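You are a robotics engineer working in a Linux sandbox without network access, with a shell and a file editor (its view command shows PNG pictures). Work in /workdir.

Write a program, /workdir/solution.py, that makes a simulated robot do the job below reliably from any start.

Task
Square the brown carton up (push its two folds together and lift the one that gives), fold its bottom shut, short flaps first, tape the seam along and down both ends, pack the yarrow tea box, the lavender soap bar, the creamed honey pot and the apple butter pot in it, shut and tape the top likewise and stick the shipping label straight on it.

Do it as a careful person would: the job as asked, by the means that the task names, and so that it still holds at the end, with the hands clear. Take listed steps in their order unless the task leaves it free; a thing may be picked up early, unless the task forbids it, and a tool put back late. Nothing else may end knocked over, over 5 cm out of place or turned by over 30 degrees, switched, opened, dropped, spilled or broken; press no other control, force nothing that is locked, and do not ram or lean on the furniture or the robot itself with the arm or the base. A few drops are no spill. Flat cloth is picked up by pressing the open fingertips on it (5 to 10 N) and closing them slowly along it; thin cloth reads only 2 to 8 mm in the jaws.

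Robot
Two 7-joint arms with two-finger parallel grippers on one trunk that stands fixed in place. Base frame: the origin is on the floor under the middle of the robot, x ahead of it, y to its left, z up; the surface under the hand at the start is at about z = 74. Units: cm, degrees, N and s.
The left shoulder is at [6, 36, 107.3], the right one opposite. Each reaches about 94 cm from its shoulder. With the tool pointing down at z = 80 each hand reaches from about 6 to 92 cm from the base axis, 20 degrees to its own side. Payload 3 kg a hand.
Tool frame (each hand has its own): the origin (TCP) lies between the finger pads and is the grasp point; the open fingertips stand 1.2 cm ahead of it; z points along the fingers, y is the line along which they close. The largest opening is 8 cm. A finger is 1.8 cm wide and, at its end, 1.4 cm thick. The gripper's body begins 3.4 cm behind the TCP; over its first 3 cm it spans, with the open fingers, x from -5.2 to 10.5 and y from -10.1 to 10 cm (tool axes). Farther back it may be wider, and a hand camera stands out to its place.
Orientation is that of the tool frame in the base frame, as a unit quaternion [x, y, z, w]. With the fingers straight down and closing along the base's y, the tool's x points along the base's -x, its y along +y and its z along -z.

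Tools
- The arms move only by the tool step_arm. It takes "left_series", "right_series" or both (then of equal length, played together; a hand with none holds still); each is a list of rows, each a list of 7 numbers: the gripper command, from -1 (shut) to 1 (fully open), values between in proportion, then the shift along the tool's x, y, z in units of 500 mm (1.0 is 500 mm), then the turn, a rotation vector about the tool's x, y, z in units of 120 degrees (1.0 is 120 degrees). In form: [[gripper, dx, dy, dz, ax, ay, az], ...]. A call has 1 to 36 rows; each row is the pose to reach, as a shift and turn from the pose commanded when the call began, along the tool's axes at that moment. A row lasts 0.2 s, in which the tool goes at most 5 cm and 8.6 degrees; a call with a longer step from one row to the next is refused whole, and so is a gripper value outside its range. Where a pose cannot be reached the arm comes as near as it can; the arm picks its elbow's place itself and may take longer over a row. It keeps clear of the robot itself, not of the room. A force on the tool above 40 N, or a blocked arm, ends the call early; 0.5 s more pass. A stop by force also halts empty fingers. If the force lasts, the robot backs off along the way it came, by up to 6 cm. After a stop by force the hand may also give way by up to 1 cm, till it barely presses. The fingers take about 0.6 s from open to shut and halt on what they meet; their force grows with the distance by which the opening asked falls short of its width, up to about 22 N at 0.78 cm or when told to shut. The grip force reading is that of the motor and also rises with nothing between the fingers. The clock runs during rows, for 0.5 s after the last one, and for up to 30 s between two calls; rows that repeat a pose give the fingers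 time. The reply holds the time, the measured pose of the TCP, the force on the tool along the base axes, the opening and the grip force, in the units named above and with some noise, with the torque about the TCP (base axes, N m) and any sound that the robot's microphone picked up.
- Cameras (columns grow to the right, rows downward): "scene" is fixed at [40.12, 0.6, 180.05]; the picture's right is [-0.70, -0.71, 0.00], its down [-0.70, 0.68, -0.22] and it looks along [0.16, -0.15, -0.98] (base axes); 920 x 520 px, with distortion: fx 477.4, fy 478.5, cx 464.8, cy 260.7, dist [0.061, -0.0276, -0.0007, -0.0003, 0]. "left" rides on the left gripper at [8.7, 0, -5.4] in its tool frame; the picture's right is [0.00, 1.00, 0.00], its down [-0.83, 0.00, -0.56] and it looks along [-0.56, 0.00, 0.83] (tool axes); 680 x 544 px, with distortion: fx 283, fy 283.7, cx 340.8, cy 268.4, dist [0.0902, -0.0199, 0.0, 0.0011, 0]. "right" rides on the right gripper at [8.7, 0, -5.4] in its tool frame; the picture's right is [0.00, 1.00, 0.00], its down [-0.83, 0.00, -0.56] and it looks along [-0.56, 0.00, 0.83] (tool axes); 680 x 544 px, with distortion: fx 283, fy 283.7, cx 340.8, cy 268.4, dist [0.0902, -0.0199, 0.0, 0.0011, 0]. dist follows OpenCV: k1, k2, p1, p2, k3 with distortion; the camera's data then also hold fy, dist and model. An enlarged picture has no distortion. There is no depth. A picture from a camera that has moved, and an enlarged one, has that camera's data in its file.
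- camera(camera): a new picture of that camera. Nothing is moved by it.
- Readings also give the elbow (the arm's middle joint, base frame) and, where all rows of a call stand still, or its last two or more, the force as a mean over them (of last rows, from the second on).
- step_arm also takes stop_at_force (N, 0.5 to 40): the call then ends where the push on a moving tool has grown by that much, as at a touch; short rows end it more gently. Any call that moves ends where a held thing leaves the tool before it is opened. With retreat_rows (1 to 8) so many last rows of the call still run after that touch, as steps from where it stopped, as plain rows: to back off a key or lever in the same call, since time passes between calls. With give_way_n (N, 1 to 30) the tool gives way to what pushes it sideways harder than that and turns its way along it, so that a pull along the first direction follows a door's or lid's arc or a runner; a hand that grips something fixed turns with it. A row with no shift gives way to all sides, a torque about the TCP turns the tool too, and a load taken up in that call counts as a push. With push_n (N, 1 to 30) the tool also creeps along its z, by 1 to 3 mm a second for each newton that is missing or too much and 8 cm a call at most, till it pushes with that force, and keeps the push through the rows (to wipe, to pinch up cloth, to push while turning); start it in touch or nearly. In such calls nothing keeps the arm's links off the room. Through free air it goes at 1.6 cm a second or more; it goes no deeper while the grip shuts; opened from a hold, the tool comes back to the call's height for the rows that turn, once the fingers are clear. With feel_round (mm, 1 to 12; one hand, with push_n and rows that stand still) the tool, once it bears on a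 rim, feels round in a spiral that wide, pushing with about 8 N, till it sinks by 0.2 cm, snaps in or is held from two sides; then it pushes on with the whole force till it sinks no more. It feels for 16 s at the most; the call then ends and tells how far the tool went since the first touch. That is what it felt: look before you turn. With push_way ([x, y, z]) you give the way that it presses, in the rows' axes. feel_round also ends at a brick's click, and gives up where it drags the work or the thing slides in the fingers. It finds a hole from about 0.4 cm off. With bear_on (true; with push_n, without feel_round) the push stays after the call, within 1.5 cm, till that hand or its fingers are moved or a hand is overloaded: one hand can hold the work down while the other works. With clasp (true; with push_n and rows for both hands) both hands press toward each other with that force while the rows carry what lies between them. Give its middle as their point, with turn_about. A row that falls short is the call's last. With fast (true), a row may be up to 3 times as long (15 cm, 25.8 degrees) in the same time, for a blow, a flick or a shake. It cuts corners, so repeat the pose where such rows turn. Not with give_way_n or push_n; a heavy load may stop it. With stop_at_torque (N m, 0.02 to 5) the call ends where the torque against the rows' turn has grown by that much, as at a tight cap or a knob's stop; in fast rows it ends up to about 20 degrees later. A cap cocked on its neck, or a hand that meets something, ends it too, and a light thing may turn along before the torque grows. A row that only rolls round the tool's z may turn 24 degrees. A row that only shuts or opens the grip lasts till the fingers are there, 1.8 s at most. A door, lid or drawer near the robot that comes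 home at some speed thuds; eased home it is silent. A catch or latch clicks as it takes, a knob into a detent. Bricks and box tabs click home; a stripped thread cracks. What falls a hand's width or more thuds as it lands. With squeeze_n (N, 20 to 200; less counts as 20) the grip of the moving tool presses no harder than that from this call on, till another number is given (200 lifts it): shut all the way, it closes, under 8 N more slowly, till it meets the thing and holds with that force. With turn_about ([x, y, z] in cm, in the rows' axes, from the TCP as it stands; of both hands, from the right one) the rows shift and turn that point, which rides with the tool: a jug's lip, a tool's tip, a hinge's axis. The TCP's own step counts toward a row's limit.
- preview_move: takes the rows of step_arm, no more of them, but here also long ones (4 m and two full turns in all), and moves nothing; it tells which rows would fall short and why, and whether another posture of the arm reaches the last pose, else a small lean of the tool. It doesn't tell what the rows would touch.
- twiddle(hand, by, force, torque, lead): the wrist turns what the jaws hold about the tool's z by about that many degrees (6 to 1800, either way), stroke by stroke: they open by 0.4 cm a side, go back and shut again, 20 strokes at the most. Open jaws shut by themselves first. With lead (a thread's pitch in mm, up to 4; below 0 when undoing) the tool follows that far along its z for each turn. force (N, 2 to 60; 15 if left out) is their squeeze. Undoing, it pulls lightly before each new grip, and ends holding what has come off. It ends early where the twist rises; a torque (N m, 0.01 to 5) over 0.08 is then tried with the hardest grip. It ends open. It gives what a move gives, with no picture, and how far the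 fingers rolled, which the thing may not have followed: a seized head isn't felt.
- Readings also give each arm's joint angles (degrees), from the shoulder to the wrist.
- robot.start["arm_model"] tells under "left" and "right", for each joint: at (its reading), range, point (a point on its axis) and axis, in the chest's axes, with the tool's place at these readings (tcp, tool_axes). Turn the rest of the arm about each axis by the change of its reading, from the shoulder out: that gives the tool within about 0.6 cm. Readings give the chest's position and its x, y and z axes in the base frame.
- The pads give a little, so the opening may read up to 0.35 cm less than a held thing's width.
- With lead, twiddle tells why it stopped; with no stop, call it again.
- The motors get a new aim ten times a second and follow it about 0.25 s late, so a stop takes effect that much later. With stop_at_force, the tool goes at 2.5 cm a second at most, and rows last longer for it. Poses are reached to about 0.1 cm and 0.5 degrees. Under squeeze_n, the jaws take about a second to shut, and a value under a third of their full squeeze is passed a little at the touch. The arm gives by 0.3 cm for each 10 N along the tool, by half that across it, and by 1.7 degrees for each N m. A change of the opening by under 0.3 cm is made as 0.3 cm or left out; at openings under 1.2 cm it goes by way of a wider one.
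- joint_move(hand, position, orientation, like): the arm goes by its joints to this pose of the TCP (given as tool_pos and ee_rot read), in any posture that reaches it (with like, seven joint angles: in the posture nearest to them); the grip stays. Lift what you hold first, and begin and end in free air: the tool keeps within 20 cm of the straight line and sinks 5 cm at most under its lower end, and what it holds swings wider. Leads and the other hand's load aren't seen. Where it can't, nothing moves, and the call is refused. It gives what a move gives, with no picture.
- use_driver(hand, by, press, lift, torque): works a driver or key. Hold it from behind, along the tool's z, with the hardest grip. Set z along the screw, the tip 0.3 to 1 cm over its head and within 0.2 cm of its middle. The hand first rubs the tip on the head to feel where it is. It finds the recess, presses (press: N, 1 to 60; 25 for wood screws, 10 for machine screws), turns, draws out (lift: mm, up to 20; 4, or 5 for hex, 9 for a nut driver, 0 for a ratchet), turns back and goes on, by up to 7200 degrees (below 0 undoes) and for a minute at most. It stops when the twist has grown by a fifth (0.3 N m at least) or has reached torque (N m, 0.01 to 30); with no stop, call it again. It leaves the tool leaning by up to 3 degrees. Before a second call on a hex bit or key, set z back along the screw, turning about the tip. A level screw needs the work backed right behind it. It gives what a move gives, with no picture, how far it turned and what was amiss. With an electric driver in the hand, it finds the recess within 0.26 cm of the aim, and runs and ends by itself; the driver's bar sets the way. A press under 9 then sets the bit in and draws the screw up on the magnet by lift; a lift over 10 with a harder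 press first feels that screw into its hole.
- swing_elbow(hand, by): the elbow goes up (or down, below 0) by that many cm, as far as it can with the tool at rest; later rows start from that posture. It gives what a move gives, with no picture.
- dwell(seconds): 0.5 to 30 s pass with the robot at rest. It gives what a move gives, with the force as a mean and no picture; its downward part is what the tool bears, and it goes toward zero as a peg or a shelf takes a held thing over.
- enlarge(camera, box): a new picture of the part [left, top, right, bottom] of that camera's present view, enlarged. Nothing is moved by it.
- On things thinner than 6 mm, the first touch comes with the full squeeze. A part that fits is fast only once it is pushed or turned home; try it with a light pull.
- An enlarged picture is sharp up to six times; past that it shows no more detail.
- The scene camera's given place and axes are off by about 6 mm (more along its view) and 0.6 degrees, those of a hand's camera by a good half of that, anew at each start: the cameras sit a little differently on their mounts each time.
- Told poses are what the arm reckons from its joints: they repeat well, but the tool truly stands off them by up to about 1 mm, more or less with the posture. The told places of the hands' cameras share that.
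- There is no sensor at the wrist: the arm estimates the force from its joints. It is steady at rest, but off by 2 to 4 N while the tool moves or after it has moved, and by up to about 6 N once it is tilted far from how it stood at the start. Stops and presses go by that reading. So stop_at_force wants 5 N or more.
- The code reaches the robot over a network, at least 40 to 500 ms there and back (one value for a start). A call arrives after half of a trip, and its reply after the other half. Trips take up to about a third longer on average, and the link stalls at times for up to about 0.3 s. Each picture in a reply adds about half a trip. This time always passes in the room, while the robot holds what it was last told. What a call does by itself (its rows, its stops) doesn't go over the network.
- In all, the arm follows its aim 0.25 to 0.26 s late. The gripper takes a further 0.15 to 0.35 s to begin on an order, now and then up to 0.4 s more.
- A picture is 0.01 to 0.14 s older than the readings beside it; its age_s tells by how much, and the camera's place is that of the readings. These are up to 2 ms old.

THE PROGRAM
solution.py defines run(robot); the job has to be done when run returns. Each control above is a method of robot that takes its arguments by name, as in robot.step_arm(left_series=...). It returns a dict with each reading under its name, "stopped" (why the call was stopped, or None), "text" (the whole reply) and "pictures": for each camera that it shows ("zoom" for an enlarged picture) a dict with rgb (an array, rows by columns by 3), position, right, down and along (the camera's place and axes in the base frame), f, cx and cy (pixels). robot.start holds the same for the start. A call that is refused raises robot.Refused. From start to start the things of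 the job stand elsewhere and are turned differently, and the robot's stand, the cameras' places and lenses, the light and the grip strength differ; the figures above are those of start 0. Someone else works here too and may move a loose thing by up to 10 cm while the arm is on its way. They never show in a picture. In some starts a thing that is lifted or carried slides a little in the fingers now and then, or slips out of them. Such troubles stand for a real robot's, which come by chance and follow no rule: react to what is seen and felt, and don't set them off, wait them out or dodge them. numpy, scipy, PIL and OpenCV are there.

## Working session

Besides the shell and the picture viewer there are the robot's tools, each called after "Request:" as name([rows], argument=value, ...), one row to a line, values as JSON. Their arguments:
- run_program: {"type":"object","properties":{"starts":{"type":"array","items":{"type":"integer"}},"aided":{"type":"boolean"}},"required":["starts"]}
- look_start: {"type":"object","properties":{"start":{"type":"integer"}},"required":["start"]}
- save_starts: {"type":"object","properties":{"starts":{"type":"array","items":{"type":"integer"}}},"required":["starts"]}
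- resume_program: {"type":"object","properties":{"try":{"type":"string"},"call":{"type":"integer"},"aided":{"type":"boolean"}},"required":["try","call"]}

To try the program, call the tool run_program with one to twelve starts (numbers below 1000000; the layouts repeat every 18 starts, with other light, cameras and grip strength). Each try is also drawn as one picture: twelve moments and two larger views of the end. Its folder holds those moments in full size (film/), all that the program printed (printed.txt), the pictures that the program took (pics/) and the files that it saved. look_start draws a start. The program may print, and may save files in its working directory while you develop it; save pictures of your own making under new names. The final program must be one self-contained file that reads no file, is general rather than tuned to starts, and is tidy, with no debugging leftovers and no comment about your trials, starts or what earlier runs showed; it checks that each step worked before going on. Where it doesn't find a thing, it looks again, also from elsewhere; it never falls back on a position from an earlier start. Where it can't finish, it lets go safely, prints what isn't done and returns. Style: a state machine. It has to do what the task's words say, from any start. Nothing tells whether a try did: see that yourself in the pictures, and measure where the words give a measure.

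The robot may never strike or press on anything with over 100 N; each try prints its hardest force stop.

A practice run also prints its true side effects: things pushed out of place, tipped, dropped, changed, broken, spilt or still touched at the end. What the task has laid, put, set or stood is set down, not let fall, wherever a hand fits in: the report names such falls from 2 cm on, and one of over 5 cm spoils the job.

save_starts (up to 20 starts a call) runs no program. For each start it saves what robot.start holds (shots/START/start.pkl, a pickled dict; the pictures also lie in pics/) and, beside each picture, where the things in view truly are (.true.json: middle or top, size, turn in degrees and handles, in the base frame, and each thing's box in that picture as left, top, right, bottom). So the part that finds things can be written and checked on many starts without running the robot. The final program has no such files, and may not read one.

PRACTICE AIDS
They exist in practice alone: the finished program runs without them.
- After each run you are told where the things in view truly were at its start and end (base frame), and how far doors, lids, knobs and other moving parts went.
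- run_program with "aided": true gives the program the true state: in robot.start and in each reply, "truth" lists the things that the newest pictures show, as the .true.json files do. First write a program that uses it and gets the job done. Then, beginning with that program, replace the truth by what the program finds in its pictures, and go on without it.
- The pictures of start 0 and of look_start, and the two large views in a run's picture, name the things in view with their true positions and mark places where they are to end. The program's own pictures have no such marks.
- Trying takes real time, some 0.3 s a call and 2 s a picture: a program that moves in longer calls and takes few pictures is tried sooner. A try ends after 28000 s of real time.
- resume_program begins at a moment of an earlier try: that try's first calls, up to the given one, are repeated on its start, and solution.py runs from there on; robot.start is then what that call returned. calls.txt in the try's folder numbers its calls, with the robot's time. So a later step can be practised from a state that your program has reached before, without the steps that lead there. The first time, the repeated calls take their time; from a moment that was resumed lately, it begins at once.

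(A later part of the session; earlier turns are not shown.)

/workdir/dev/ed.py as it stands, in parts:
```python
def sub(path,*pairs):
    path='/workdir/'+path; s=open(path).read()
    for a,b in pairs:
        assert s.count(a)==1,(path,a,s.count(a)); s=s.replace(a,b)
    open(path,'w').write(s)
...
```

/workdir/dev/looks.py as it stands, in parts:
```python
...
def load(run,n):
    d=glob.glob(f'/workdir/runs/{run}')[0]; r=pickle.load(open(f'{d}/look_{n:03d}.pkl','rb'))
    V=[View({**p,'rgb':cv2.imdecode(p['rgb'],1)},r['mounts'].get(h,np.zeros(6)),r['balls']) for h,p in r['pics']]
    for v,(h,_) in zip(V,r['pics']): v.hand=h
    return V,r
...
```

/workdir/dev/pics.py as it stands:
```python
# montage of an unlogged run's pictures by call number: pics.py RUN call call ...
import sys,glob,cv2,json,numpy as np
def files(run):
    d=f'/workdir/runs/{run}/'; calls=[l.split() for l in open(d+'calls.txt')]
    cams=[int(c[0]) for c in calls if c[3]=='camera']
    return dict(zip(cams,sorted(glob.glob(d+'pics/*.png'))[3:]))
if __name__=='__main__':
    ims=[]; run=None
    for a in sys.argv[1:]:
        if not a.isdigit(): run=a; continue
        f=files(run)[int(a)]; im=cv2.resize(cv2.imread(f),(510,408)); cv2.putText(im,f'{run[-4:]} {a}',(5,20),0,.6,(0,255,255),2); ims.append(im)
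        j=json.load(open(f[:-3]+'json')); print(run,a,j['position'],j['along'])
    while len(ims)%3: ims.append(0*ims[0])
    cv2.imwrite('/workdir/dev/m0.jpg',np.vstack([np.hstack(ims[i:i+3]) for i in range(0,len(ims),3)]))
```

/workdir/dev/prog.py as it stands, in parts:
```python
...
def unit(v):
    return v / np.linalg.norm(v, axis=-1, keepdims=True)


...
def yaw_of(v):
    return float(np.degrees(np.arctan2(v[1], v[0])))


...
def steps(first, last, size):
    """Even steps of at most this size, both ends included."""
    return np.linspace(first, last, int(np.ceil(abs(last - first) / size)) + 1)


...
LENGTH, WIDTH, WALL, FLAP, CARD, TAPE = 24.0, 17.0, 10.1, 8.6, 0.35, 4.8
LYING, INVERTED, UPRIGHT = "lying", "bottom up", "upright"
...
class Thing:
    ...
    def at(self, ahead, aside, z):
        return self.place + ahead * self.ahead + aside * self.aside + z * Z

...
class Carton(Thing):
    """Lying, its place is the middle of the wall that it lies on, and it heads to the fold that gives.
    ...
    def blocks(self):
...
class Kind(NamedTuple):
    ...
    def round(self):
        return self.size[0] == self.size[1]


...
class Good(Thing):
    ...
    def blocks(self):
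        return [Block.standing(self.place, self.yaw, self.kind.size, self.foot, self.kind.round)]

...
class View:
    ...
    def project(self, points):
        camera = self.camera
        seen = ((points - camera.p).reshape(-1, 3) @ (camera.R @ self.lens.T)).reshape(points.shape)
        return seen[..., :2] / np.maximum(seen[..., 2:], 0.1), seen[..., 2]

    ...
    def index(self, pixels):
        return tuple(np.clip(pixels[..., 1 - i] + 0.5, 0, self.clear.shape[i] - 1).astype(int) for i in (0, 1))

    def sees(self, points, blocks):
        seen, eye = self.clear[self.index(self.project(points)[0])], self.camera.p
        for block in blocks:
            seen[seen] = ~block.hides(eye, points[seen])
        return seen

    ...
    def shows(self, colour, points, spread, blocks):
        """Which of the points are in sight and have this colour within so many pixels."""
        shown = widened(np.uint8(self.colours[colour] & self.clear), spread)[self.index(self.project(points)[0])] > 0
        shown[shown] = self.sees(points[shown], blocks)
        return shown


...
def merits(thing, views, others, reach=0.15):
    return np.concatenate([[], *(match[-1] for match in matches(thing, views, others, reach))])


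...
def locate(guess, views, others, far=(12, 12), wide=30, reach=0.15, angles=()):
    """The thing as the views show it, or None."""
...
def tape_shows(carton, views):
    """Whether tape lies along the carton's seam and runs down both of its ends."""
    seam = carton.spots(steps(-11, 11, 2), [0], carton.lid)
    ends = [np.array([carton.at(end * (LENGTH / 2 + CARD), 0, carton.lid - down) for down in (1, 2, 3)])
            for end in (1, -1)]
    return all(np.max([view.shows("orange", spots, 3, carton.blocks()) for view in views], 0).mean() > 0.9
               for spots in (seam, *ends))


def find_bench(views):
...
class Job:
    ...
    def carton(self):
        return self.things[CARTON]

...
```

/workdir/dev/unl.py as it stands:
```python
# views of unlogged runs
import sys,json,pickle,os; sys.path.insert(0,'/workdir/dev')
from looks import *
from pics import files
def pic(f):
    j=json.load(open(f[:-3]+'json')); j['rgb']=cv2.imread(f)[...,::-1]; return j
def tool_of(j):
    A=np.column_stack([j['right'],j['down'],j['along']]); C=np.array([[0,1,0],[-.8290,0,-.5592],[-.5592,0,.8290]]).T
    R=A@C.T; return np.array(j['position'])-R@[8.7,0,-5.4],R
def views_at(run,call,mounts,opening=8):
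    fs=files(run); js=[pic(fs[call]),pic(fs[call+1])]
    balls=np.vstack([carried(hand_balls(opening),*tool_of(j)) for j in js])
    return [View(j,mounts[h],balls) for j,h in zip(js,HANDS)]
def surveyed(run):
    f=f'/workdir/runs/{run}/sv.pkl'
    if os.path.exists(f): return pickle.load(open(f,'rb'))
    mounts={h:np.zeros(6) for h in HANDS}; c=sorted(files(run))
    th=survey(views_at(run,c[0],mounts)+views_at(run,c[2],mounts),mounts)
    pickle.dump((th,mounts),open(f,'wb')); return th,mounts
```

View /workdir/dev/m2.jpg

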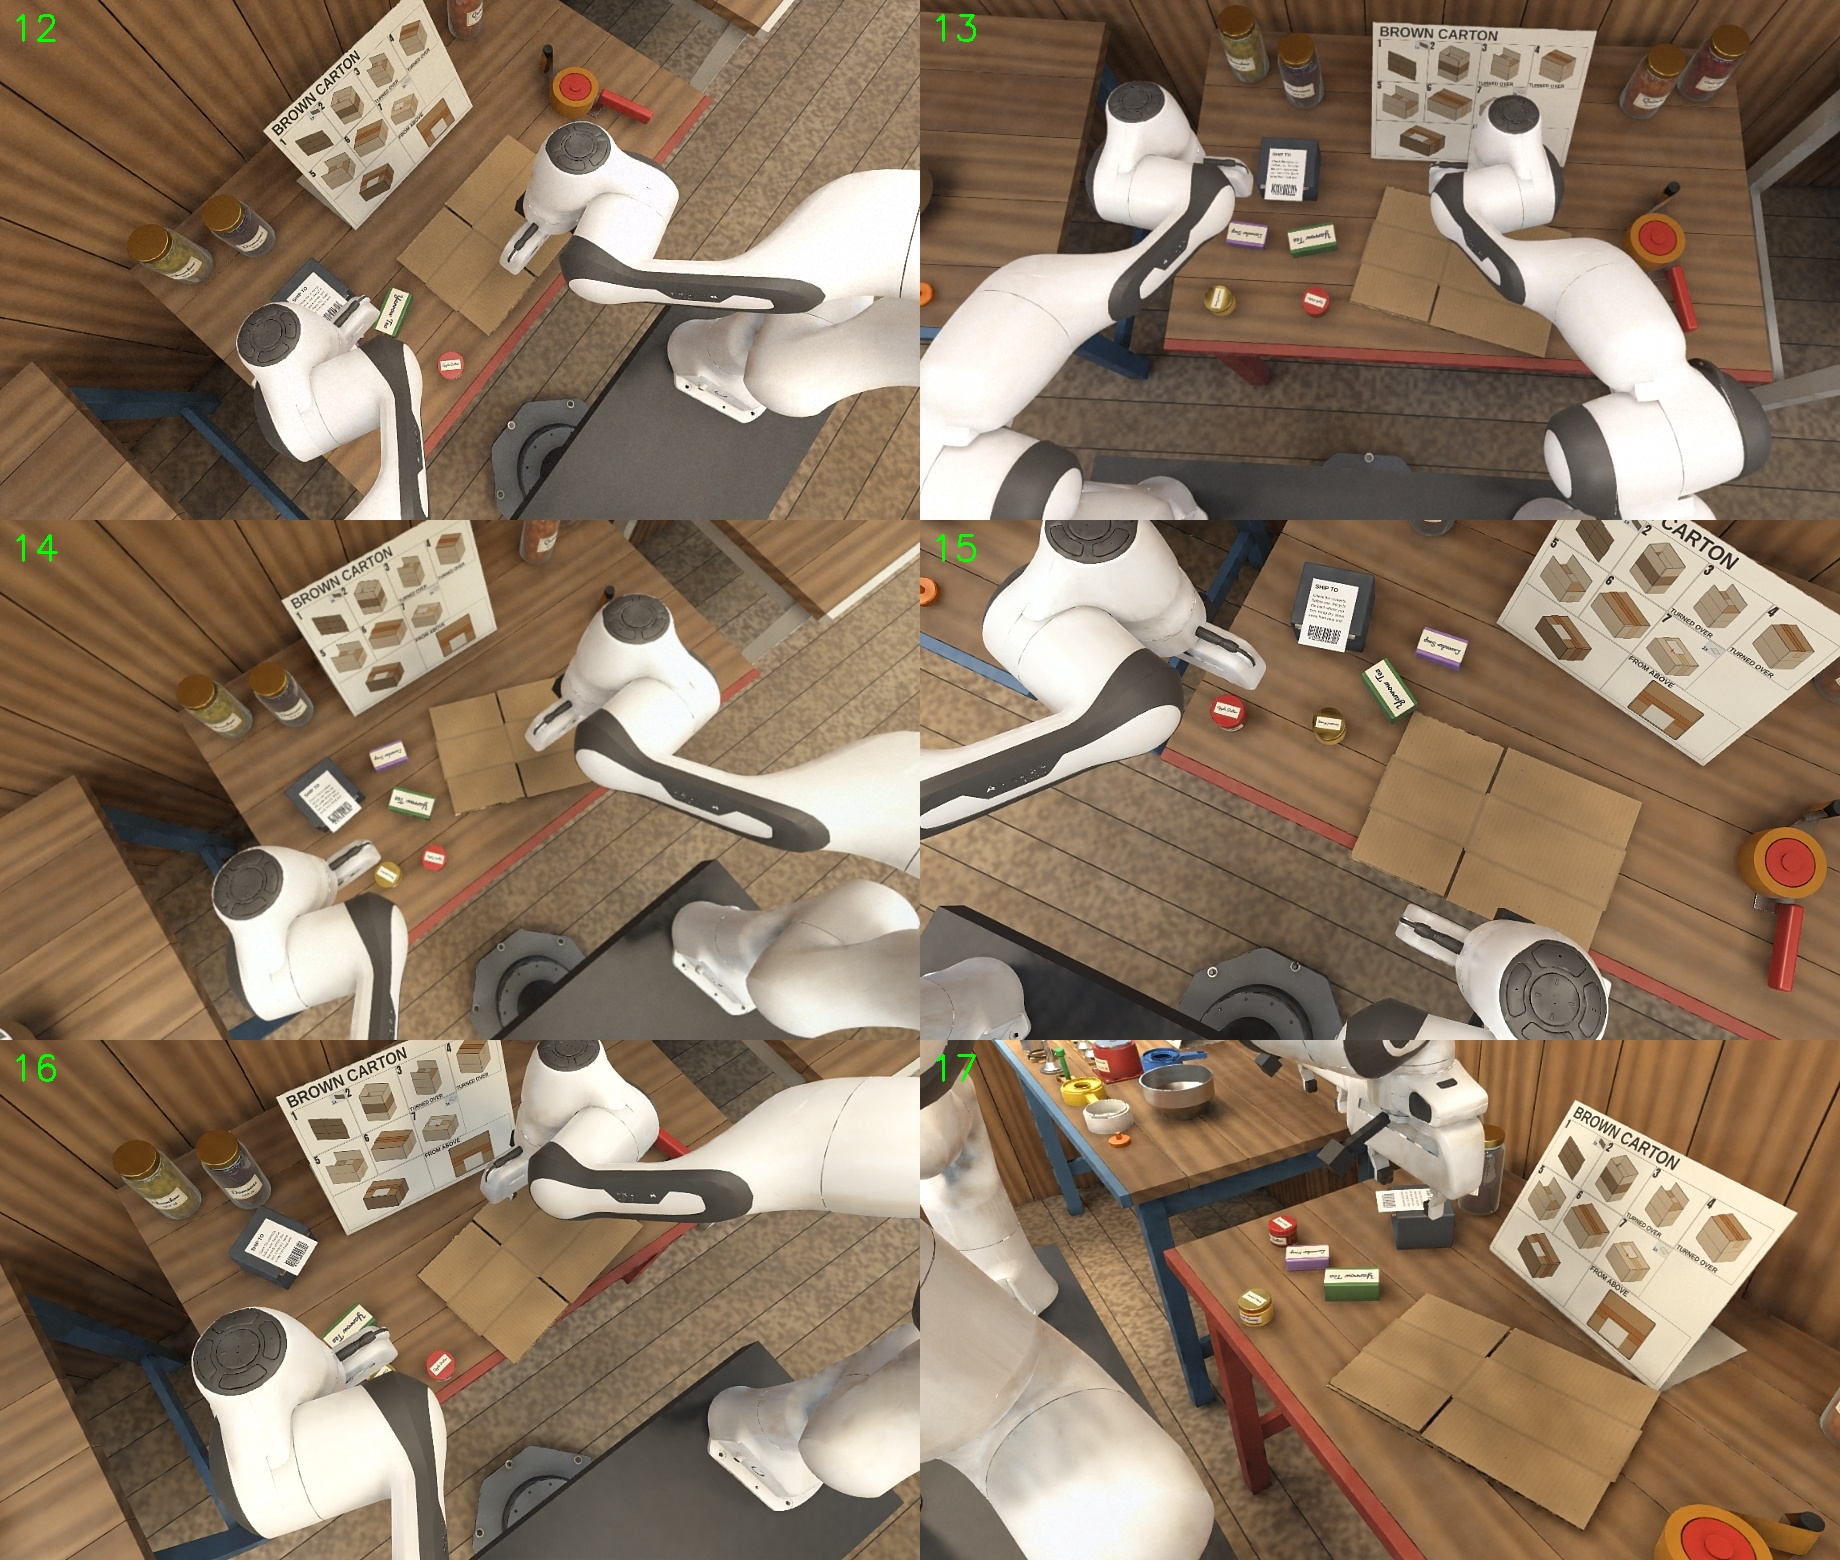

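```bash
cd /workdir/dev; export OMP_NUM_THREADS=1 OPENBLAS_NUM_THREADS=1; grep -n -A16 "    def shows" prog.py; grep -n "orange" prog.py | head; cat > q3.py <<'EOF'
from unl import *
from prog import *
ims=[]; m={h:np.zeros(6) for h in HANDS}
for run,c,c2,g in (('085_start1103',361,365,Carton(62,-9,21,UPRIGHT,90,sealed=True)),('085_start1114',299,303,Carton(56.4,-23.9,22,UPRIGHT,90,sealed=True))):
    fs=files(run); k=sorted(fs); c=c if c in fs and c+1 in fs else c+1; c2=c2 if c2 in fs and c2+1 in fs else c2+1
    V=views_at(run,c,m)+views_at(run,c2,m); g=locate(g,V,[],angles=('corner',)); print(run,c,c2,g)
    sp=np.array([g.at(LENGTH/2+CARD,0,g.lid-d) for d in (1,1.5,2,2.5,3,4,5)])
    for v in V: print(np.round(v.shows('orange',sp,3,g.blocks()),1),np.round(v.shows('orange',sp,1,g.blocks()),1))
    print(tape_shows(g,V))
    for cc in (c,c+1):
        im=cv2.imread(fs[cc]); im=(255*(im/255.)**.6).astype(np.uint8); cv2.putText(im,f'{run[-4:]} {cc}',(5,20),0,.6,(0,255,255),2); ims.append(im)
cv2.imwrite('tape1103.jpg',np.vstack([np.hstack(ims[:2]),np.hstack(ims[2:])]))
EOF
timeout 100 python3 q3.py
```

```text
550:    def shows(self, colour, points, spread, blocks):
551-        """Which of the points are in sight and have this colour within so many pixels."""
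552-        shown = widened(np.uint8(self.colours[colour] & self.clear), spread)[self.index(self.project(points)[0])] > 0
553-        shown[shown] = self.sees(points[shown], blocks)
554-        return shown
555-
556-
557-def matches(thing, views, others, reach):
558-    """For each view that shows the thing: which of its edge points are in sight, and the picture's edges near them."""
559-    points, ways = thing.edges()
560-    for view in views:
561-        seen = view.sees(points, thing.shapes() + others)
562-        if seen.any():
563-            yield view, seen, *view.nearest_edges(points[seen], ways[seen], reach)
564-
565-
566-def merits(thing, views, others, reach=0.15):
264:            return "orange", self.spots(steps(-10.5, 10.5, 3), (-1.2, 0), self.lid)
468:            "orange": (hue > 50) & (hue < 90) & (vividness > 0.5),
681:    return all(np.max([view.shows("orange", spots, 3, carton.blocks()) for view in views], 0).mean() > 0.9
085_start1103 361 366 Carton(x=np.float64(62.17903111978898), y=np.float64(-8.864880868127939), yaw=np.float64(20.865720874732762), stance='upright', corner=np.float64(91.35956354188089), right=0.0, far=0.0, left=0.0, near=0.0, sealed=True)
Traceback (most recent call last):
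    return bound(*args, **kwds)
numpy._core._exceptions._UFuncOutputCastingError: Cannot cast ufunc 'multiply' output from dtype('float64') to dtype('bool') with casting rule 'same_kind'

During handling of the above exception, another exception occurred:

Traceback (most recent call last):
  File "/workdir/dev/q3.py", line 8, in <module>
    for v in V: print(np.round(v.shows('orange',sp,3,g.blocks()),1),np.round(v.shows('orange',sp,1,g.blocks()),1))
                      ~~~~~~~~^^^^^^^^^^^^^^^^^^^^^^^^^^^^^^^^^^^^^
numpy._core._exceptions._UFuncOutputCastingError: Cannot cast ufunc 'multiply' output from dtype('float64') to dtype('bool') with casting rule 'same_kind'
```

```bash
cd /workdir/dev; export OMP_NUM_THREADS=1 OPENBLAS_NUM_THREADS=1; sed -i "s/np.round(v.shows('orange',sp,3,g.blocks()),1),np.round(v.shows('orange',sp,1,g.blocks()),1)/v.shows('orange',sp,3,g.blocks())*1,v.shows('orange',sp,1,g.blocks())*1/" q3.py; timeout 100 python3 q3.py
```

```text
085_start1103 361 366 Carton(x=np.float64(62.17903111978898), y=np.float64(-8.864880868127939), yaw=np.float64(20.865720874732762), stance='upright', corner=np.float64(91.35956354188089), right=0.0, far=0.0, left=0.0, near=0.0, sealed=True)
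[0 0 0 0 0 0 0] [0 0 0 0 0 0 0]
[1 1 1 1 1 1 1] [1 1 1 1 1 1 1]
[0 0 0 0 0 0 0] [0 0 0 0 0 0 0]
[0 0 0 0 0 0 0] [0 0 0 0 0 0 0]
True
085_start1114 299 304 Carton(x=np.float64(56.269950332759485), y=np.float64(-23.807019091787613), yaw=np.float64(21.882890508237967), stance='upright', corner=np.float64(89.23745256882755), right=0.0, far=0.0, left=0.0, near=0.0, sealed=True)
[1 1 1 0 0 0 0] [1 1 1 0 0 0 0]
[1 1 1 1 1 1 1] [1 1 1 1 1 1 1]
[0 0 0 0 0 0 0] [0 0 0 0 0 0 0]
[0 0 0 0 0 0 0] [0 0 0 0 0 0 0]
True
```

View /workdir/dev/tape1103.jpg

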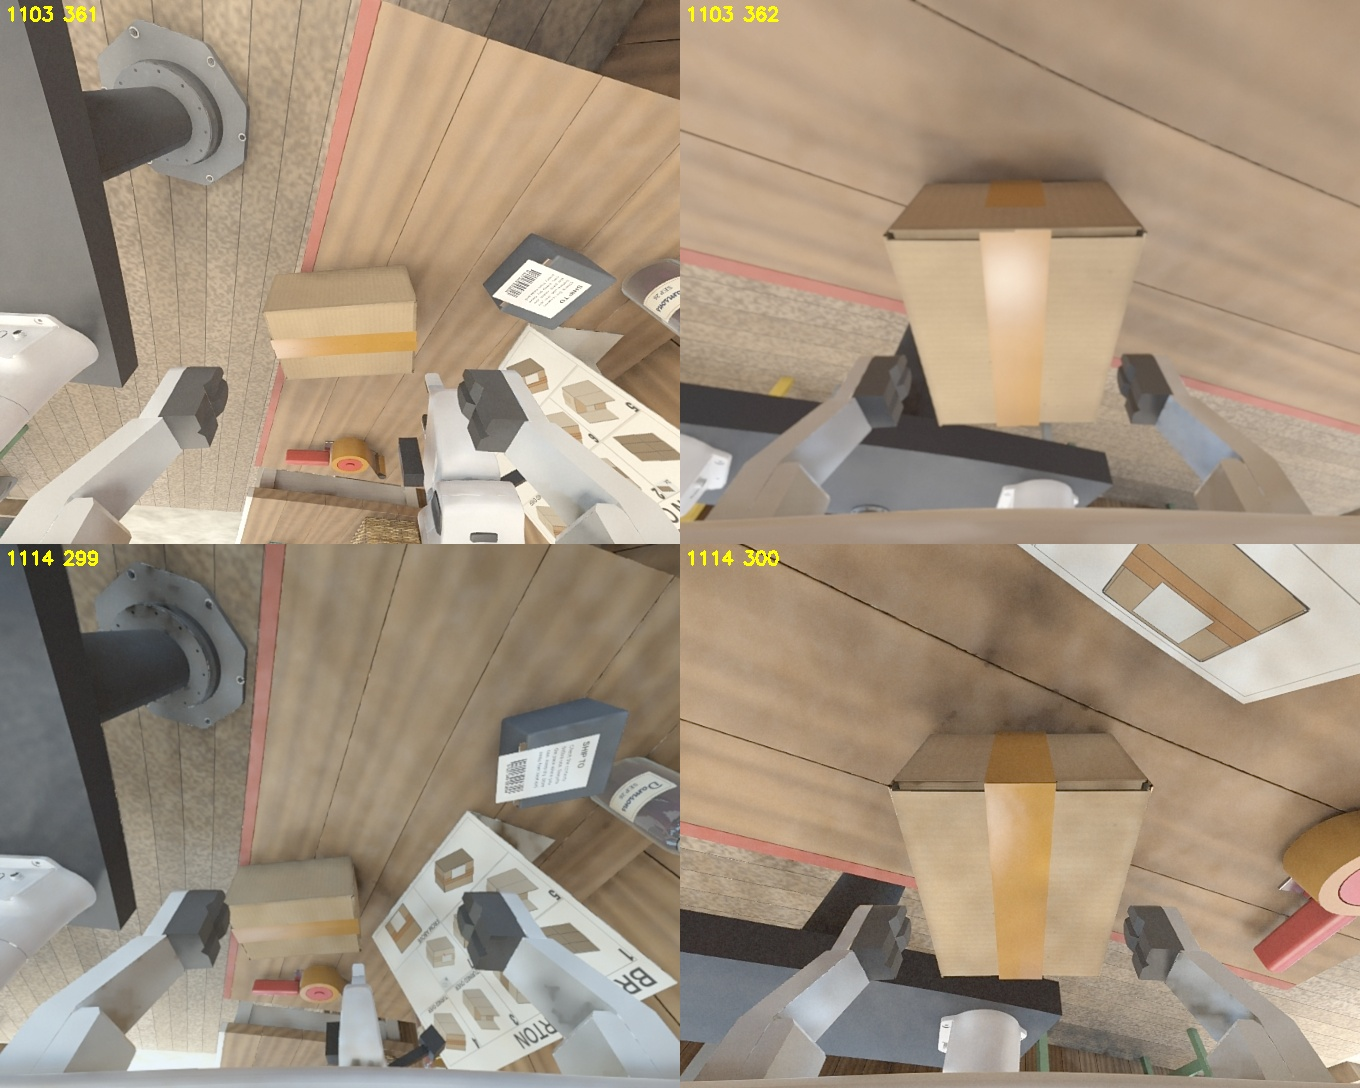

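```bash
cd /workdir/dev; export OMP_NUM_THREADS=1 OPENBLAS_NUM_THREADS=1; sed -n 452,535p prog.py; cat > q4.py <<'EOF'
# inspection views of unlogged runs -> fitted carton + views, pickled light
from unl import *
from prog import *
import glob
m={h:np.zeros(6) for h in HANDS}
def watch_calls(run):
    out=[]
    for call,f in files(run).items():
        j=json.load(open(f[:-3]+'json')); p,a=np.array(j['position']),np.array(j['along'])
        for lid in (92.87,84.47):
            for o,h in ((17,15),(12,10)):
                yaw=np.degrees(np.arctan2(a[1],a[0]))
                if abs(p[2]-lid-h-6.6)<0.9 and abs(a[2]+0.83)<0.08 and abs(yaw%180-20)<14:
                    d=unit(a*[1,1,0]); out.append((call,f,lid,p,d,o,yaw))
    return out
for run in sys.argv[1:]:
    W=watch_calls(run); fs=files(run); res=[]
    for a,b in zip(W,W[1:]):
        if b[0]-a[0]>10 or a[2]!=b[2] or a[4]@b[4]>-.9: continue
        mid=(a[3]+b[3])/2+(a[5]-b[5])/2*a[4]
        g=Carton(mid[0],mid[1],b[6]%180,INVERTED if a[2]>90 else UPRIGHT,90,90,90,90,90,True)
        V=[v for c in (a[0],b[0]) for v in views_at(run,c if c+1 in fs else c-1,m)]
        s=locate(g,V,[],angles=('corner',))
        res.append((a[0],b[0],s)); print(run,a[0],b[0],s is not None,flush=True)
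    pickle.dump(res,open(f'/workdir/runs/{run}/insp.pkl','wb'))
EOF
cd ../runs; A=$(ls -d 085_* 080_* | tr '\n' ' '); B=$(ls -d 081_* 079_* | tr '\n' ' '); cd ../dev; (timeout 200 python3 q4.py $A > /tmp/a.txt 2>&1 &) ; timeout 200 python3 q4.py $B > /tmp/b.txt 2>&1; sleep 3; cat /tmp/a.txt /tmp/b.txt | grep -c True; cat /tmp/a.txt /tmp/b.txt | grep -v True
```

```text
def widened(image, size):
    return cv2.dilate(image, np.ones((size, size)))


def colour_masks(lab):
    light, a, b = np.moveaxis(lab, -1, 0)
    hue, chroma = np.degrees(np.arctan2(b, a)), np.hypot(a, b)
    vividness = chroma / (light + 16)
    gold = (hue < 110) & (vividness > np.where(hue > 71, 0.5, 0.58)) & (hue > 63)
    return {"brown": (hue > 52) & (hue < 92) & (chroma > 7),
            "red": (hue > 10) & (hue < 50) & (chroma > 18),
            "green": (hue > 108) & (hue < 185) & (chroma > 9),
            "purple": (hue > -90) & (hue < 15) & (chroma > 8),
            "white": (light > 57) & (chroma < 19),
            "orange": (hue > 50) & (hue < 90) & (vividness > 0.5),
            "yellow": np.where(light > 57, (chroma < 19) | (hue > 80), gold)}


class View:
    """A hand camera's picture without distortion, with its colours, its edges and the parts that the robot covers."""

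    def __init__(self, picture, mount, robot_balls):
        self.mount = mount
        axes = np.column_stack([picture[way] for way in ("right", "down", "along")])
        self.told = Pose(np.array(picture["position"]), axes)
        self.lens = np.array([[picture["f"], 0, picture["cx"]], [0, picture["fy"], picture["cy"]], [0, 0, 1]])
        taken = picture["rgb"].astype(np.float32) / 255
        rgb, inside = (cv2.undistort(image, self.lens, np.array(picture["dist"]))
                       for image in (taken, np.ones(taken.shape[:2], np.uint8)))
        inside[int(picture["cy"] + PALM_IN_VIEW * picture["fy"]):] = 0
        for ball in robot_balls:
            pixels, depth = self.project(ball[:3] + 1.15 * ball[3] * BALL_SURFACE)
            if depth.min() > 0.5:
                cv2.fillConvexPoly(inside, cv2.convexHull(pixels.astype(np.int32)), 0)
        self.clear = cv2.erode(inside, np.ones((9, 9)), borderValue=0) > 0
        self.lab = balanced(rgb, self.clear)
        self.colours = colour_masks(self.lab)
        across, down = (cv2.Sobel(self.lab, -1, *way) * np.float32([1, 1.5, 1.5]) / 8 for way in ((1, 0), (0, 1)))
        pairs = (across, across), (across, down), (down, down)
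        self.tensor = np.dstack([(a * b).sum(2) * self.clear for a, b in pairs])
        edges = [self.merit(self.strength(self.tensor, np.float32(heading(180 * i / BINS)))) for i in range(BINS)]
        edges = [np.uint8(255 * edge) for edge in edges]
        self.near_edges = {grain: np.array([cv2.GaussianBlur(widened(edge, size), (0, 0), size / 4) for edge in edges])
                           for grain, size in ((COARSE, 7), (FINE, 3))}

    @property
    def camera(self):
        tilt = Rotation.from_rotvec(self.mount[3:], degrees=True).as_matrix()
        return Pose(self.told.p + self.told.R @ self.mount[:3], self.told.R @ tilt)

    def project(self, points):
        camera = self.camera
        seen = ((points - camera.p).reshape(-1, 3) @ (camera.R @ self.lens.T)).reshape(points.shape)
        return seen[..., :2] / np.maximum(seen[..., 2:], 0.1), seen[..., 2]

    def on_level(self, pixels, z):
        rays = np.c_[pixels, np.ones(len(pixels))] @ np.linalg.inv(self.lens).T @ self.camera.R.T
        return self.camera.p + rays * (z - self.camera.p[2]) / np.minimum(rays[:, 2:], -0.05)

    def index(self, pixels):
        return tuple(np.clip(pixels[..., 1 - i] + 0.5, 0, self.clear.shape[i] - 1).astype(int) for i in (0, 1))

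    def sees(self, points, blocks):
        seen, eye = self.clear[self.index(self.project(points)[0])], self.camera.p
        for block in blocks:
            seen[seen] = ~block.hides(eye, points[seen])
        return seen

    def across(self, points, ways):
        """The pixels of the points of an edge, the way across the edge there, and the pixels to a cm."""
        pixels, depth = self.project(points)
        along = self.project(points + 0.1 * ways)[0] - pixels + 1e-9
        return pixels, unit(along[..., ::-1] * [1, -1]), self.lens[0, 0] / np.maximum(depth, 0.1)

    @staticmethod
    def strength(tensor, normal):
        """How sharply the colour changes across this way, less what it changes along it."""
        a, b = normal[..., 0], normal[..., 1]
        across = tensor[..., 0] * a * a + 2 * tensor[..., 1] * a * b + tensor[..., 2] * b * b
        return np.sqrt(np.maximum(across - 4 * (tensor[..., 0] + tensor[..., 2] - across), 0))

    @staticmethod
64
085_start1103 138 142 False
085_start1103 192 196 False
085_start1113 228 235 False
085_start1113 293 300 False
079_start1050 138 144 False
079_start1050 312 316 False
081_start1083 147 153 False
081_start1093 160 167 False
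```

```bash
cd /workdir/dev; export OMP_NUM_THREADS=1 OPENBLAS_NUM_THREADS=1; python3 - <<'EOF'
from ed import *
sub('src/3_vision.py',
('''def colour_masks(lab):
    light, a, b = np.moveaxis(lab, -1, 0)
    hue, chroma = np.degrees(np.arctan2(b, a)), np.hypot(a, b)
    vividness = chroma / (light + 16)
''','''def vividness_of(lab):
    return np.hypot(lab[..., 1], lab[..., 2]) / (lab[..., 0] + 16)


def colour_masks(lab):
    light, a, b = np.moveaxis(lab, -1, 0)
    hue, chroma, vividness = np.degrees(np.arctan2(b, a)), np.hypot(a, b), vividness_of(lab)
'''),
('''        shown[shown] = self.sees(points[shown], blocks)
        return shown
''','''        shown[shown] = self.sees(points[shown], blocks)
        return shown

    def vividness(self, points, blocks):
        """How vivid the colour is round each of the points; not a number for those out of sight."""
        values = vividness_of(cv2.blur(self.lab, (3, 3))[self.index(self.project(points)[0])])
        return np.where(self.sees(points, blocks), values, np.nan)
'''))
EOF
python3 build.py; cat > q5.py <<'EOF'
from unl import *
from prog import *
m={h:np.zeros(6) for h in HANDS}
for run in sys.argv[1:]:
    fs=files(run)
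    for a,b,g in pickle.load(open(f'/workdir/runs/{run}/insp.pkl','rb')):
        V=[v for c in (a,b) for v in views_at(run,c if c+1 in fs else c-1,m)]
        if g is None:
            if '1113' in run: continue
            j=[json.load(open(fs[c][:-3]+'json')) for c in (a,b)]; p=(np.array(j[0]['position'])+j[1]['position'])/2; lid=j[1]['position'][2]
            fits=[locate(Carton(p[0]+dx,p[1]+dx*.36,20,st,90,90,90,90,90,True),V,[],angles=('corner',)) for dx in (-2.5,2.5) for st in (INVERTED,UPRIGHT)]
            fits=[f for f in fits if f]
            if not fits: print(run,a,'nofit'); continue
            g=max(fits,key=lambda f:merits(f,V,[]).mean())
        out=[]
        for end in (1,-1):
            row=lambda s:np.array([g.at(end*(LENGTH/2+CARD),s,g.lid-d) for d in (1,2,3)])
            r=np.array([v.vividness(row(0),g.blocks())/np.fmin(*(v.vividness(row(s),g.blocks()) for s in (5,-5))) for v in V])
            r2=np.array([v.vividness(row(0),g.blocks())/np.fmax(*(v.vividness(row(s),g.blocks()) for s in (5,-5))) for v in V])
            out.append(np.round(np.fmax.reduce(r2,0),2).tolist())
        print(run[-4:],a,g.stance[:3],f'{min(map(min,out)):.2f}',*out,flush=True)
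EOF
cd ../runs; A=$(ls -d 085_* 080_* | tr '\n' ' '); B=$(ls -d 081_* 079_* | tr '\n' ' '); cd ../dev; (timeout 200 python3 q5.py $A > /tmp/a.txt 2>&1 &) ; timeout 200 python3 q5.py $B > /tmp/b.txt 2>&1; sleep 3; cat /tmp/a.txt /tmp/b.txt | sort -k4 -n | awk 'NR<=24||/nan|nofit/'; cat /tmp/a.txt /tmp/b.txt | wc -l
```

```text
081_start1083 147 nofit
081_start1093 160 nofit
085_start1103 138 nofit
085_start1103 192 nofit
1103 362 upr 0.99 [0.9900000095367432, 1.0099999904632568, 1.1200000047683716] [1.8899999856948853, 1.8799999952316284, 1.8700000047683716]
1049 143 bot 1.00 [1.090000033378601, 1.0, 1.0] [1.940000057220459, 1.909999966621399, 1.9500000476837158]
1085 135 bot 1.12 [1.1200000047683716, 1.4800000190734863, 1.5099999904632568] [1.9900000095367432, 1.940000057220459, 1.909999966621399]
1102 291 upr 1.14 [1.1399999856948853, 1.5800000429153442, 1.4900000095367432] [2.130000114440918, 2.0, 2.0]
1048 117 bot 1.16 [1.309999942779541, 1.2300000190734863, 1.159999966621399] [1.9800000190734863, 2.0399999618530273, 2.049999952316284]
1098 151 bot 1.16 [1.409999966621399, 1.3300000429153442, 1.159999966621399] [1.9800000190734863, 1.9800000190734863, 1.9900000095367432]
1047 149 bot 1.20 [1.3200000524520874, 1.2000000476837158, 1.3899999856948853] [1.9500000476837158, 1.9700000286102295, 1.9299999475479126]
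1106 144 bot 1.26 [1.4800000190734863, 1.4500000476837158, 1.2599999904632568] [1.9600000381469727, 1.9600000381469727, 1.940000057220459]
1109 138 bot 1.27 [1.3700000047683716, 1.2699999809265137, 1.309999942779541] [2.109999895095825, 2.0199999809265137, 2.009999990463257]
1054 135 bot 1.29 [1.3300000429153442, 1.2899999618530273, 1.350000023841858] [2.1700000762939453, 2.0899999141693115, 2.059999942779541]
1056 161 bot 1.31 [1.309999942779541, 1.5299999713897705, 1.4600000381469727] [2.130000114440918, 1.940000057220459, 2.0]
1081 151 bot 1.33 [1.3300000429153442, 1.3700000047683716, 1.4800000190734863] [1.9199999570846558, 1.8899999856948853, 1.940000057220459]
1047 323 upr 1.35 [1.440000057220459, 1.4199999570846558, 1.350000023841858] [2.0999999046325684, 2.0799999237060547, 2.069999933242798]
1091 142 bot 1.35 [1.3799999952316284, 1.350000023841858, 1.3700000047683716] [2.299999952316284, 2.259999990463257, 2.1600000858306885]
1061 133 bot 1.38 [1.3799999952316284, 1.4500000476837158, 1.3899999856948853] [2.0999999046325684, 2.069999933242798, 2.059999942779541]
1055 160 bot 1.39 [1.399999976158142, 1.3899999856948853, 1.399999976158142] [1.9199999570846558, 1.9199999570846558, 1.8700000047683716]
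1059 487 upr 1.39 [1.3899999856948853, 1.4299999475479126, 1.409999966621399] [1.909999966621399, 1.8600000143051147, 1.850000023841858]
1052 142 bot 1.41 [1.7599999904632568, 1.5299999713897705, 1.409999966621399] [1.7899999618530273, 1.9700000286102295, 1.9500000476837158]
1094 170 bot 1.41 [1.4600000381469727, 1.409999966621399, 1.409999966621399] [1.9500000476837158, 1.899999976158142, 1.899999976158142]
1056 332 upr 1.42 [1.4199999570846558, 1.5, 1.5299999713897705] [2.0, 1.9500000476837158, 1.9700000286102295]
70
```

```bash
cd /workdir/dev; export OMP_NUM_THREADS=1 OPENBLAS_NUM_THREADS=1; cat > q6.py <<'EOF'
from unl import *
from prog import *
m={h:np.zeros(6) for h in HANDS}; ims=[]
for run,a in (('085_start1103',362),('079_start1049',143),('081_start1085',135),('085_start1102',291),('079_start1048',117),('085_start1098',151),('079_start1047',149),('085_start1106',144)):
    fs=files(run); g=[e for e in pickle.load(open(f'/workdir/runs/{run}/insp.pkl','rb')) if e[0]==a][0][2]
    c=a if a+1 in fs else a-1; v=views_at(run,c,m)[a-c]
    row=lambda s:np.array([g.at(LENGTH/2+CARD,s,g.lid-d) for d in (1,2,3)])
    L=[cv2.blur(v.lab,(3,3))[v.index(v.project(row(s))[0])] for s in (0,5,-5)]
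    print(run[-4:],*[np.round(l).astype(int).tolist() for l in L])
    j=pic(fs[a]); im=cv2.undistort(j['rgb'][...,::-1].copy(),v.lens,np.array(j['dist'])); im=(255*(im/255.)**.6).astype(np.uint8)
    px=v.project(np.vstack([row(s) for s in (0,5,-5)]))[0]; x,y=px[1].astype(int)
    im=cv2.resize(im[y-55:y+45,x-95:x+95],None,fx=3,fy=3)
    for p in px: cv2.circle(im,tuple(((p-[x-95,y-55])*3).astype(int).tolist()),2,(255,0,0),-1)
    cv2.putText(im,run[-4:],(5,20),0,.6,(0,255,255),2); ims.append(im)
cv2.imwrite('far.jpg',np.vstack([np.hstack(ims[i:i+2]) for i in range(0,8,2)]))
EOF
timeout 100 python3 q6.py
```

```text
1103 [[28, 10, 21], [27, 10, 21], [27, 12, 22]] [[29, 11, 22], [29, 11, 22], [29, 10, 22]] [[26, 10, 20], [26, 10, 20], [27, 10, 21]]
1049 [[29, 8, 19], [29, 8, 17], [28, 8, 18]] [[28, 7, 17], [27, 8, 17], [28, 8, 17]] [[26, 7, 16], [28, 8, 17], [26, 8, 17]]
1085 [[62, 13, 34], [27, 16, 27], [26, 17, 27]] [[42, 8, 23], [31, 9, 20], [26, 10, 19]] [[47, 8, 25], [25, 10, 18], [26, 10, 19]]
1102 [[49, 15, 32], [28, 19, 31], [28, 18, 31]] [[29, 9, 21], [30, 11, 21], [28, 11, 22]] [[39, 7, 21], [29, 10, 22], [32, 11, 23]]
1048 [[27, 14, 24], [27, 15, 24], [28, 14, 24]] [[25, 8, 17], [25, 9, 19], [23, 10, 19]] [[26, 8, 19], [27, 9, 20], [28, 9, 20]]
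1098 [[21, 16, 22], [21, 16, 23], [23, 15, 24]] [[22, 9, 18], [22, 10, 19], [20, 11, 19]] [[23, 7, 16], [23, 8, 17], [19, 9, 18]]
1047 [[62, 16, 38], [35, 15, 27], [25, 15, 25]] [[31, 6, 18], [32, 7, 19], [23, 9, 18]] [[40, 7, 21], [22, 9, 17], [24, 10, 19]]
1106 [[23, 14, 23], [24, 15, 23], [24, 15, 24]] [[28, 9, 18], [28, 8, 18], [27, 9, 18]] [[26, 9, 18], [25, 9, 17], [23, 10, 19]]
```

View /workdir/dev/far.jpg

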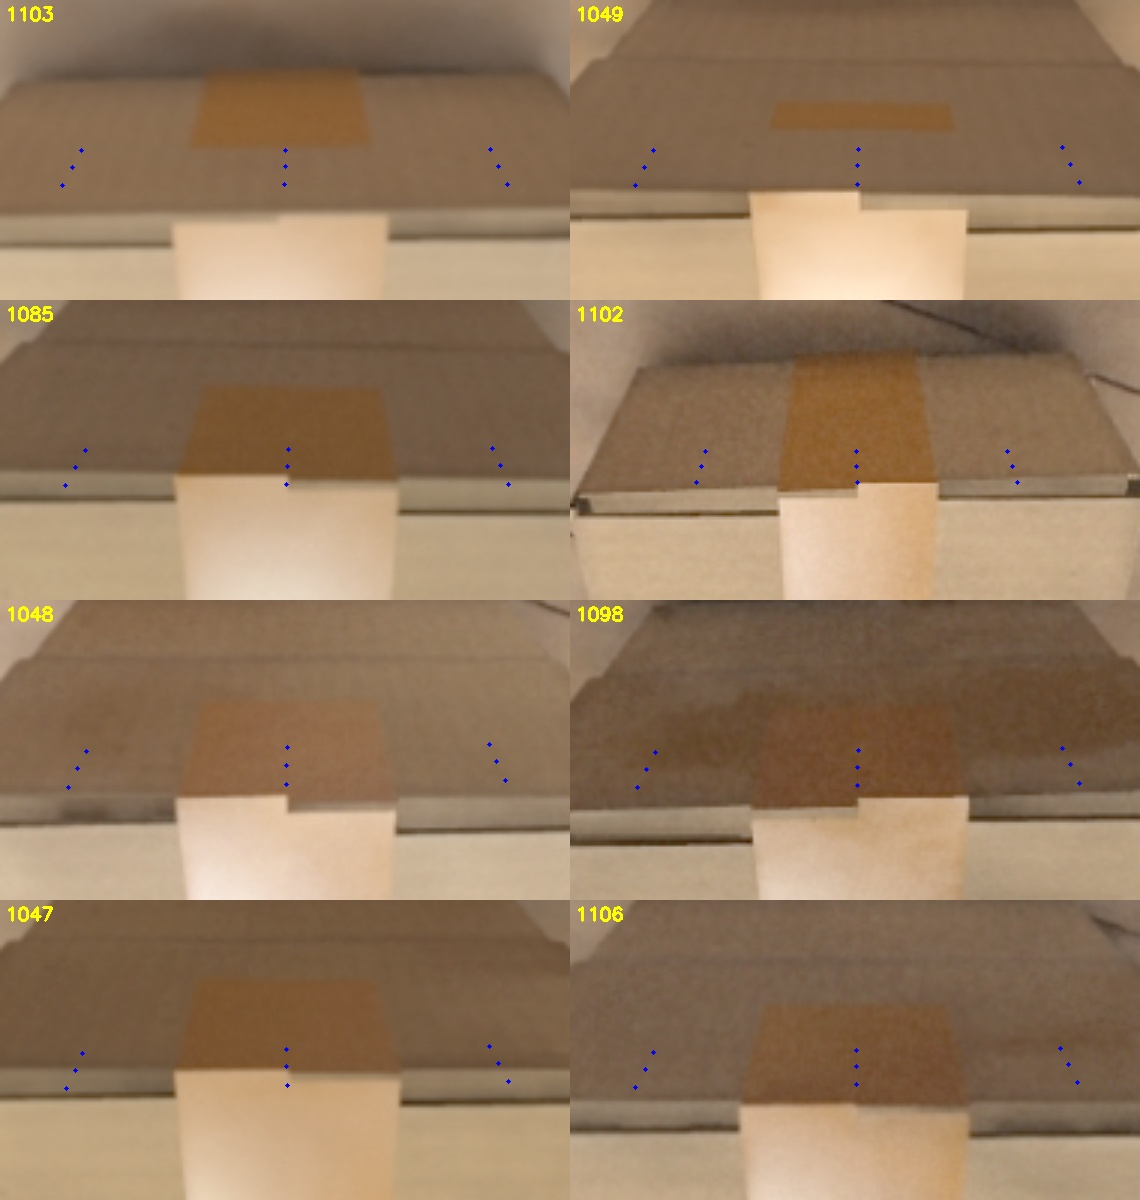

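```bash
cd /workdir/dev; export OMP_NUM_THREADS=1 OPENBLAS_NUM_THREADS=1; python3 - <<'EOF'
from ed import *
sub('src/3_vision.py',
('''def vividness_of(lab):
    return np.hypot(lab[..., 1], lab[..., 2]) / (lab[..., 0] + 16)


def colour_masks(lab):
    light, a, b = np.moveaxis(lab, -1, 0)
    hue, chroma, vividness = np.degrees(np.arctan2(b, a)), np.hypot(a, b), vividness_of(lab)
''','''def colour_masks(lab):
    light, a, b = np.moveaxis(lab, -1, 0)
    hue, chroma = np.degrees(np.arctan2(b, a)), np.hypot(a, b)
    vividness = chroma / (light + 16)
'''),
('''    def vividness(self, points, blocks):
        """How vivid the colour is round each of the points; not a number for those out of sight."""
        values = vividness_of(cv2.blur(self.lab, (3, 3))[self.index(self.project(points)[0])])
        return np.where(self.sees(points, blocks), values, np.nan)
''','''    def redder_by(self, points, aside, blocks):
        """How much redder the picture is at each of the points than so far to both sides of it; 0 if out of sight."""
        redness, rows = cv2.blur(self.lab[..., 1], (3, 3)), (points, points + aside, points - aside)
        middle, left, right = (redness[self.index(self.project(row)[0])] for row in rows)
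        return (middle - (left + right) / 2) * np.all([self.sees(row, blocks) for row in rows], 0)
'''),
('''    """Whether tape lies along the carton's seam and runs down both of its ends."""
    seam = carton.spots(steps(-11, 11, 2), [0], carton.lid)
    ends = [np.array([carton.at(end * (LENGTH / 2 + CARD), 0, carton.lid - down) for down in (1, 2, 3)])
            for end in (1, -1)]
    return all(np.max([view.shows("orange", spots, 3, carton.blocks()) for view in views], 0).mean() > 0.9
               for spots in (seam, *ends))
''','''    """Whether tape lies along the carton's seam and runs down both of its ends.
    In the shade of the ends bare card looks orange too, so there the tape has to be redder than the card beside it."""
    seam, blocks = carton.spots(steps(-11, 11, 2), [0], carton.lid), carton.blocks()
    ends = np.vstack([carton.spots((LENGTH / 2 + CARD, -LENGTH / 2 - CARD), [0], carton.lid - down)
                      for down in (1.5, 2.2, 3)])
    return (np.max([view.shows("orange", seam, 3, blocks) for view in views], 0).mean() > 0.9
            and np.max([view.redder_by(ends, 4.5 * carton.aside, blocks) for view in views], 0).min() > 2.5)
'''))
EOF
python3 build.py; cat > q5.py <<'EOF'
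from unl import *
from prog import *
m={h:np.zeros(6) for h in HANDS}
for run in sys.argv[1:]:
    fs=files(run)
    for a,b,g in pickle.load(open(f'/workdir/runs/{run}/insp.pkl','rb')):
        V=[v for c in (a,b) for v in views_at(run,c if c+1 in fs else c-1,m)]
        if g is None:
            if '1113' in run: continue
            j=json.load(open(fs[b][:-3]+'json')); p=np.array(j['position']); d=unit(np.array(j['along'])*[1,1,0]); st=INVERTED if a<250 else UPRIGHT
            fits=[locate(Carton(*(p+k*d)[:2],yaw_of(d),st,90,90,90,90,90,True),V,[],angles=('corner',)) for k in (20.7,25.7)]
            fits=[f for f in fits if f]
            if not fits: print(run[-4:],a,'nofit',-1); continue
            g=max(fits,key=lambda f:merits(f,V,[]).mean())
        ends=np.vstack([g.spots((LENGTH/2+CARD,-LENGTH/2-CARD),[0],g.lid-d) for d in (1.5,2.2,3)])
        r=np.max([v.redder_by(ends,4.5*g.aside,g.blocks()) for v in V],0)
        print(run[-4:],a,g.stance[:3],f'{r.min():.1f}',tape_shows(g,V),np.round(r[::2].astype(float),1).tolist(),np.round(r[1::2].astype(float),1).tolist(),flush=True)
EOF
cd ../runs; A=$(ls -d 085_* 080_* | tr '\n' ' '); B=$(ls -d 081_* 079_* | tr '\n' ' '); cd ../dev; (timeout 200 python3 q5.py $A > /tmp/a.txt 2>&1 &) ; timeout 200 python3 q5.py $B > /tmp/b.txt 2>&1; sleep 4; cat /tmp/a.txt /tmp/b.txt | sort -k4 -n | awk 'NR<=16||/False|nofit/'; cat /tmp/a.txt /tmp/b.txt | wc -l; grep -h "^1049\|^1103" /tmp/a.txt /tmp/b.txt
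```

```text
1050 312 nofit -1
1083 147 nofit -1
1093 160 nofit -1
1103 138 nofit -1
1103 192 nofit -1
1044 174 bot -0.0 False [0.0, -0.0, -0.0] [-0.0, -0.0, -0.0]
1044 349 upr -0.0 False [0.0, 0.0, -0.0] [-0.0, -0.0, -0.0]
1045 154 bot 0.0 False [0.0, 0.0, 0.0] [0.0, 0.0, 0.0]
1045 331 upr 0.0 False [0.0, -0.0, -0.0] [0.0, 0.0, 0.0]
1046 158 bot 0.0 False [0.0, -0.0, -0.0] [0.0, 0.0, 0.0]
1047 149 bot 0.0 False [0.0, 0.0, 0.0] [0.0, 0.0, 0.0]
1047 323 upr -0.0 False [0.0, -0.0, -0.0] [0.0, -0.0, -0.0]
1048 287 upr 0.0 False [0.0, -0.0, -0.0] [0.0, 0.0, 0.0]
1049 143 bot 0.0 False [0.0, 0.0, 0.0] [0.0, 0.0, 0.0]
1049 201 bot 0.0 False [0.0, 0.0, 0.0] [0.0, 0.0, 0.0]
1051 151 bot 0.0 False [0.0, 0.0, 0.0] [0.0, 0.0, 0.0]
1051 323 upr 0.0 False [0.0, 0.0, -0.0] [0.0, 0.0, 0.0]
1052 142 bot 0.0 False [0.0, 0.0, 0.0] [0.0, 0.0, 0.0]
1052 349 upr -0.0 False [0.0, 0.0, 0.0] [-0.0, -0.0, -0.0]
1053 144 bot 0.0 False [0.0, -0.0, -0.0] [0.0, 0.0, 0.0]
1053 324 upr 0.0 False [0.0, 0.0, -0.0] [0.0, 0.0, 0.0]
1054 135 bot 0.0 False [0.0, -0.0, -0.0] [0.0, 0.0, 0.0]
1054 309 upr 0.0 False [0.0, 0.0, -0.0] [0.0, 0.0, 0.0]
1056 161 bot 0.0 False [0.0, 0.0, 0.0] [0.0, 0.0, 0.0]
1056 332 upr 0.0 False [0.0, 0.0, -0.0] [0.0, 0.0, 0.0]
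1057 172 bot 0.0 False [0.0, 0.0, -0.0] [0.0, 0.0, 0.0]
1057 348 upr 0.0 False [0.0, 0.0, 0.0] [0.0, 0.0, 0.0]
1058 191 bot 0.0 False [0.0, 0.0, 0.0] [0.0, 0.0, 0.0]
1059 266 bot 0.0 False [0.0, -0.0, -0.0] [0.0, 0.0, 0.0]
1060 367 upr 0.0 False [-0.0, -0.0, -0.0] [0.0, 0.0, 0.0]
1081 329 upr -0.0 False [0.0, 0.0, 0.0] [-0.0, 0.0, -0.0]
1082 369 upr 0.0 False [0.0, 0.0, -0.0] [0.0, 0.0, 0.0]
1083 322 upr -0.0 False [0.0, -0.0, -0.0] [0.0, -0.0, -0.0]
1085 135 bot 0.0 False [0.0, 0.0, 0.0] [0.0, 0.0, 0.0]
1085 308 upr 0.0 False [0.0, -0.0, -0.0] [0.0, 0.0, 0.0]
1091 142 bot 0.0 False [-0.0, -0.0, -0.0] [0.0, 0.0, 0.0]
1092 162 bot 0.0 False [0.0, 0.0, 0.0] [0.0, 0.0, 0.0]
1092 334 upr 0.0 False [0.0, -0.0, -0.0] [0.0, 0.0, 0.0]
1093 362 upr -0.0 False [0.0, -0.0, -0.0] [0.0, 0.0, -0.0]
1094 170 bot 0.0 False [0.0, 0.0, 0.0] [0.0, 0.0, 0.0]
1094 413 upr 0.0 False [0.0, 0.0, -0.0] [0.0, 0.0, 0.0]
1098 151 bot 0.0 False [0.0, 0.0, 0.0] [0.0, 0.0, 0.0]
1102 119 bot 0.0 False [0.0, 0.0, 0.0] [0.0, 0.0, 0.0]
1102 291 upr 0.0 False [0.0, -0.0, -0.0] [0.0, 0.0, 0.0]
1103 362 upr 0.0 False [0.0, 0.0, -0.0] [0.0, 0.0, 0.0]
1105 389 upr 0.0 False [0.0, 0.0, 0.0] [0.0, 0.0, 0.0]
1106 144 bot 0.0 False [0.0, 0.0, 0.0] [0.0, 0.0, 0.0]
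1106 328 upr 0.0 False [0.0, 0.0, -0.0] [0.0, 0.0, 0.0]
1114 130 bot 0.0 False [0.0, 0.0, 0.0] [0.0, 0.0, 0.0]
1114 300 upr 0.0 False [0.0, 0.0, -0.0] [-0.0, 0.0, 0.0]
1115 131 bot 0.0 False [0.0, 0.0, 0.0] [0.0, 0.0, 0.0]
1115 308 upr 0.0 False [0.0, 0.0, -0.0] [0.0, -0.0, 0.0]
70
1103 138 nofit -1
1103 192 nofit -1
1103 362 upr 0.0 False [0.0, 0.0, -0.0] [0.0, 0.0, 0.0]
1049 143 bot 0.0 False [0.0, 0.0, 0.0] [0.0, 0.0, 0.0]
1049 201 bot 0.0 False [0.0, 0.0, 0.0] [0.0, 0.0, 0.0]
1049 373 upr 7.3 True [7.3, 7.3, 7.5] [10.9, 10.9, 10.8]
```

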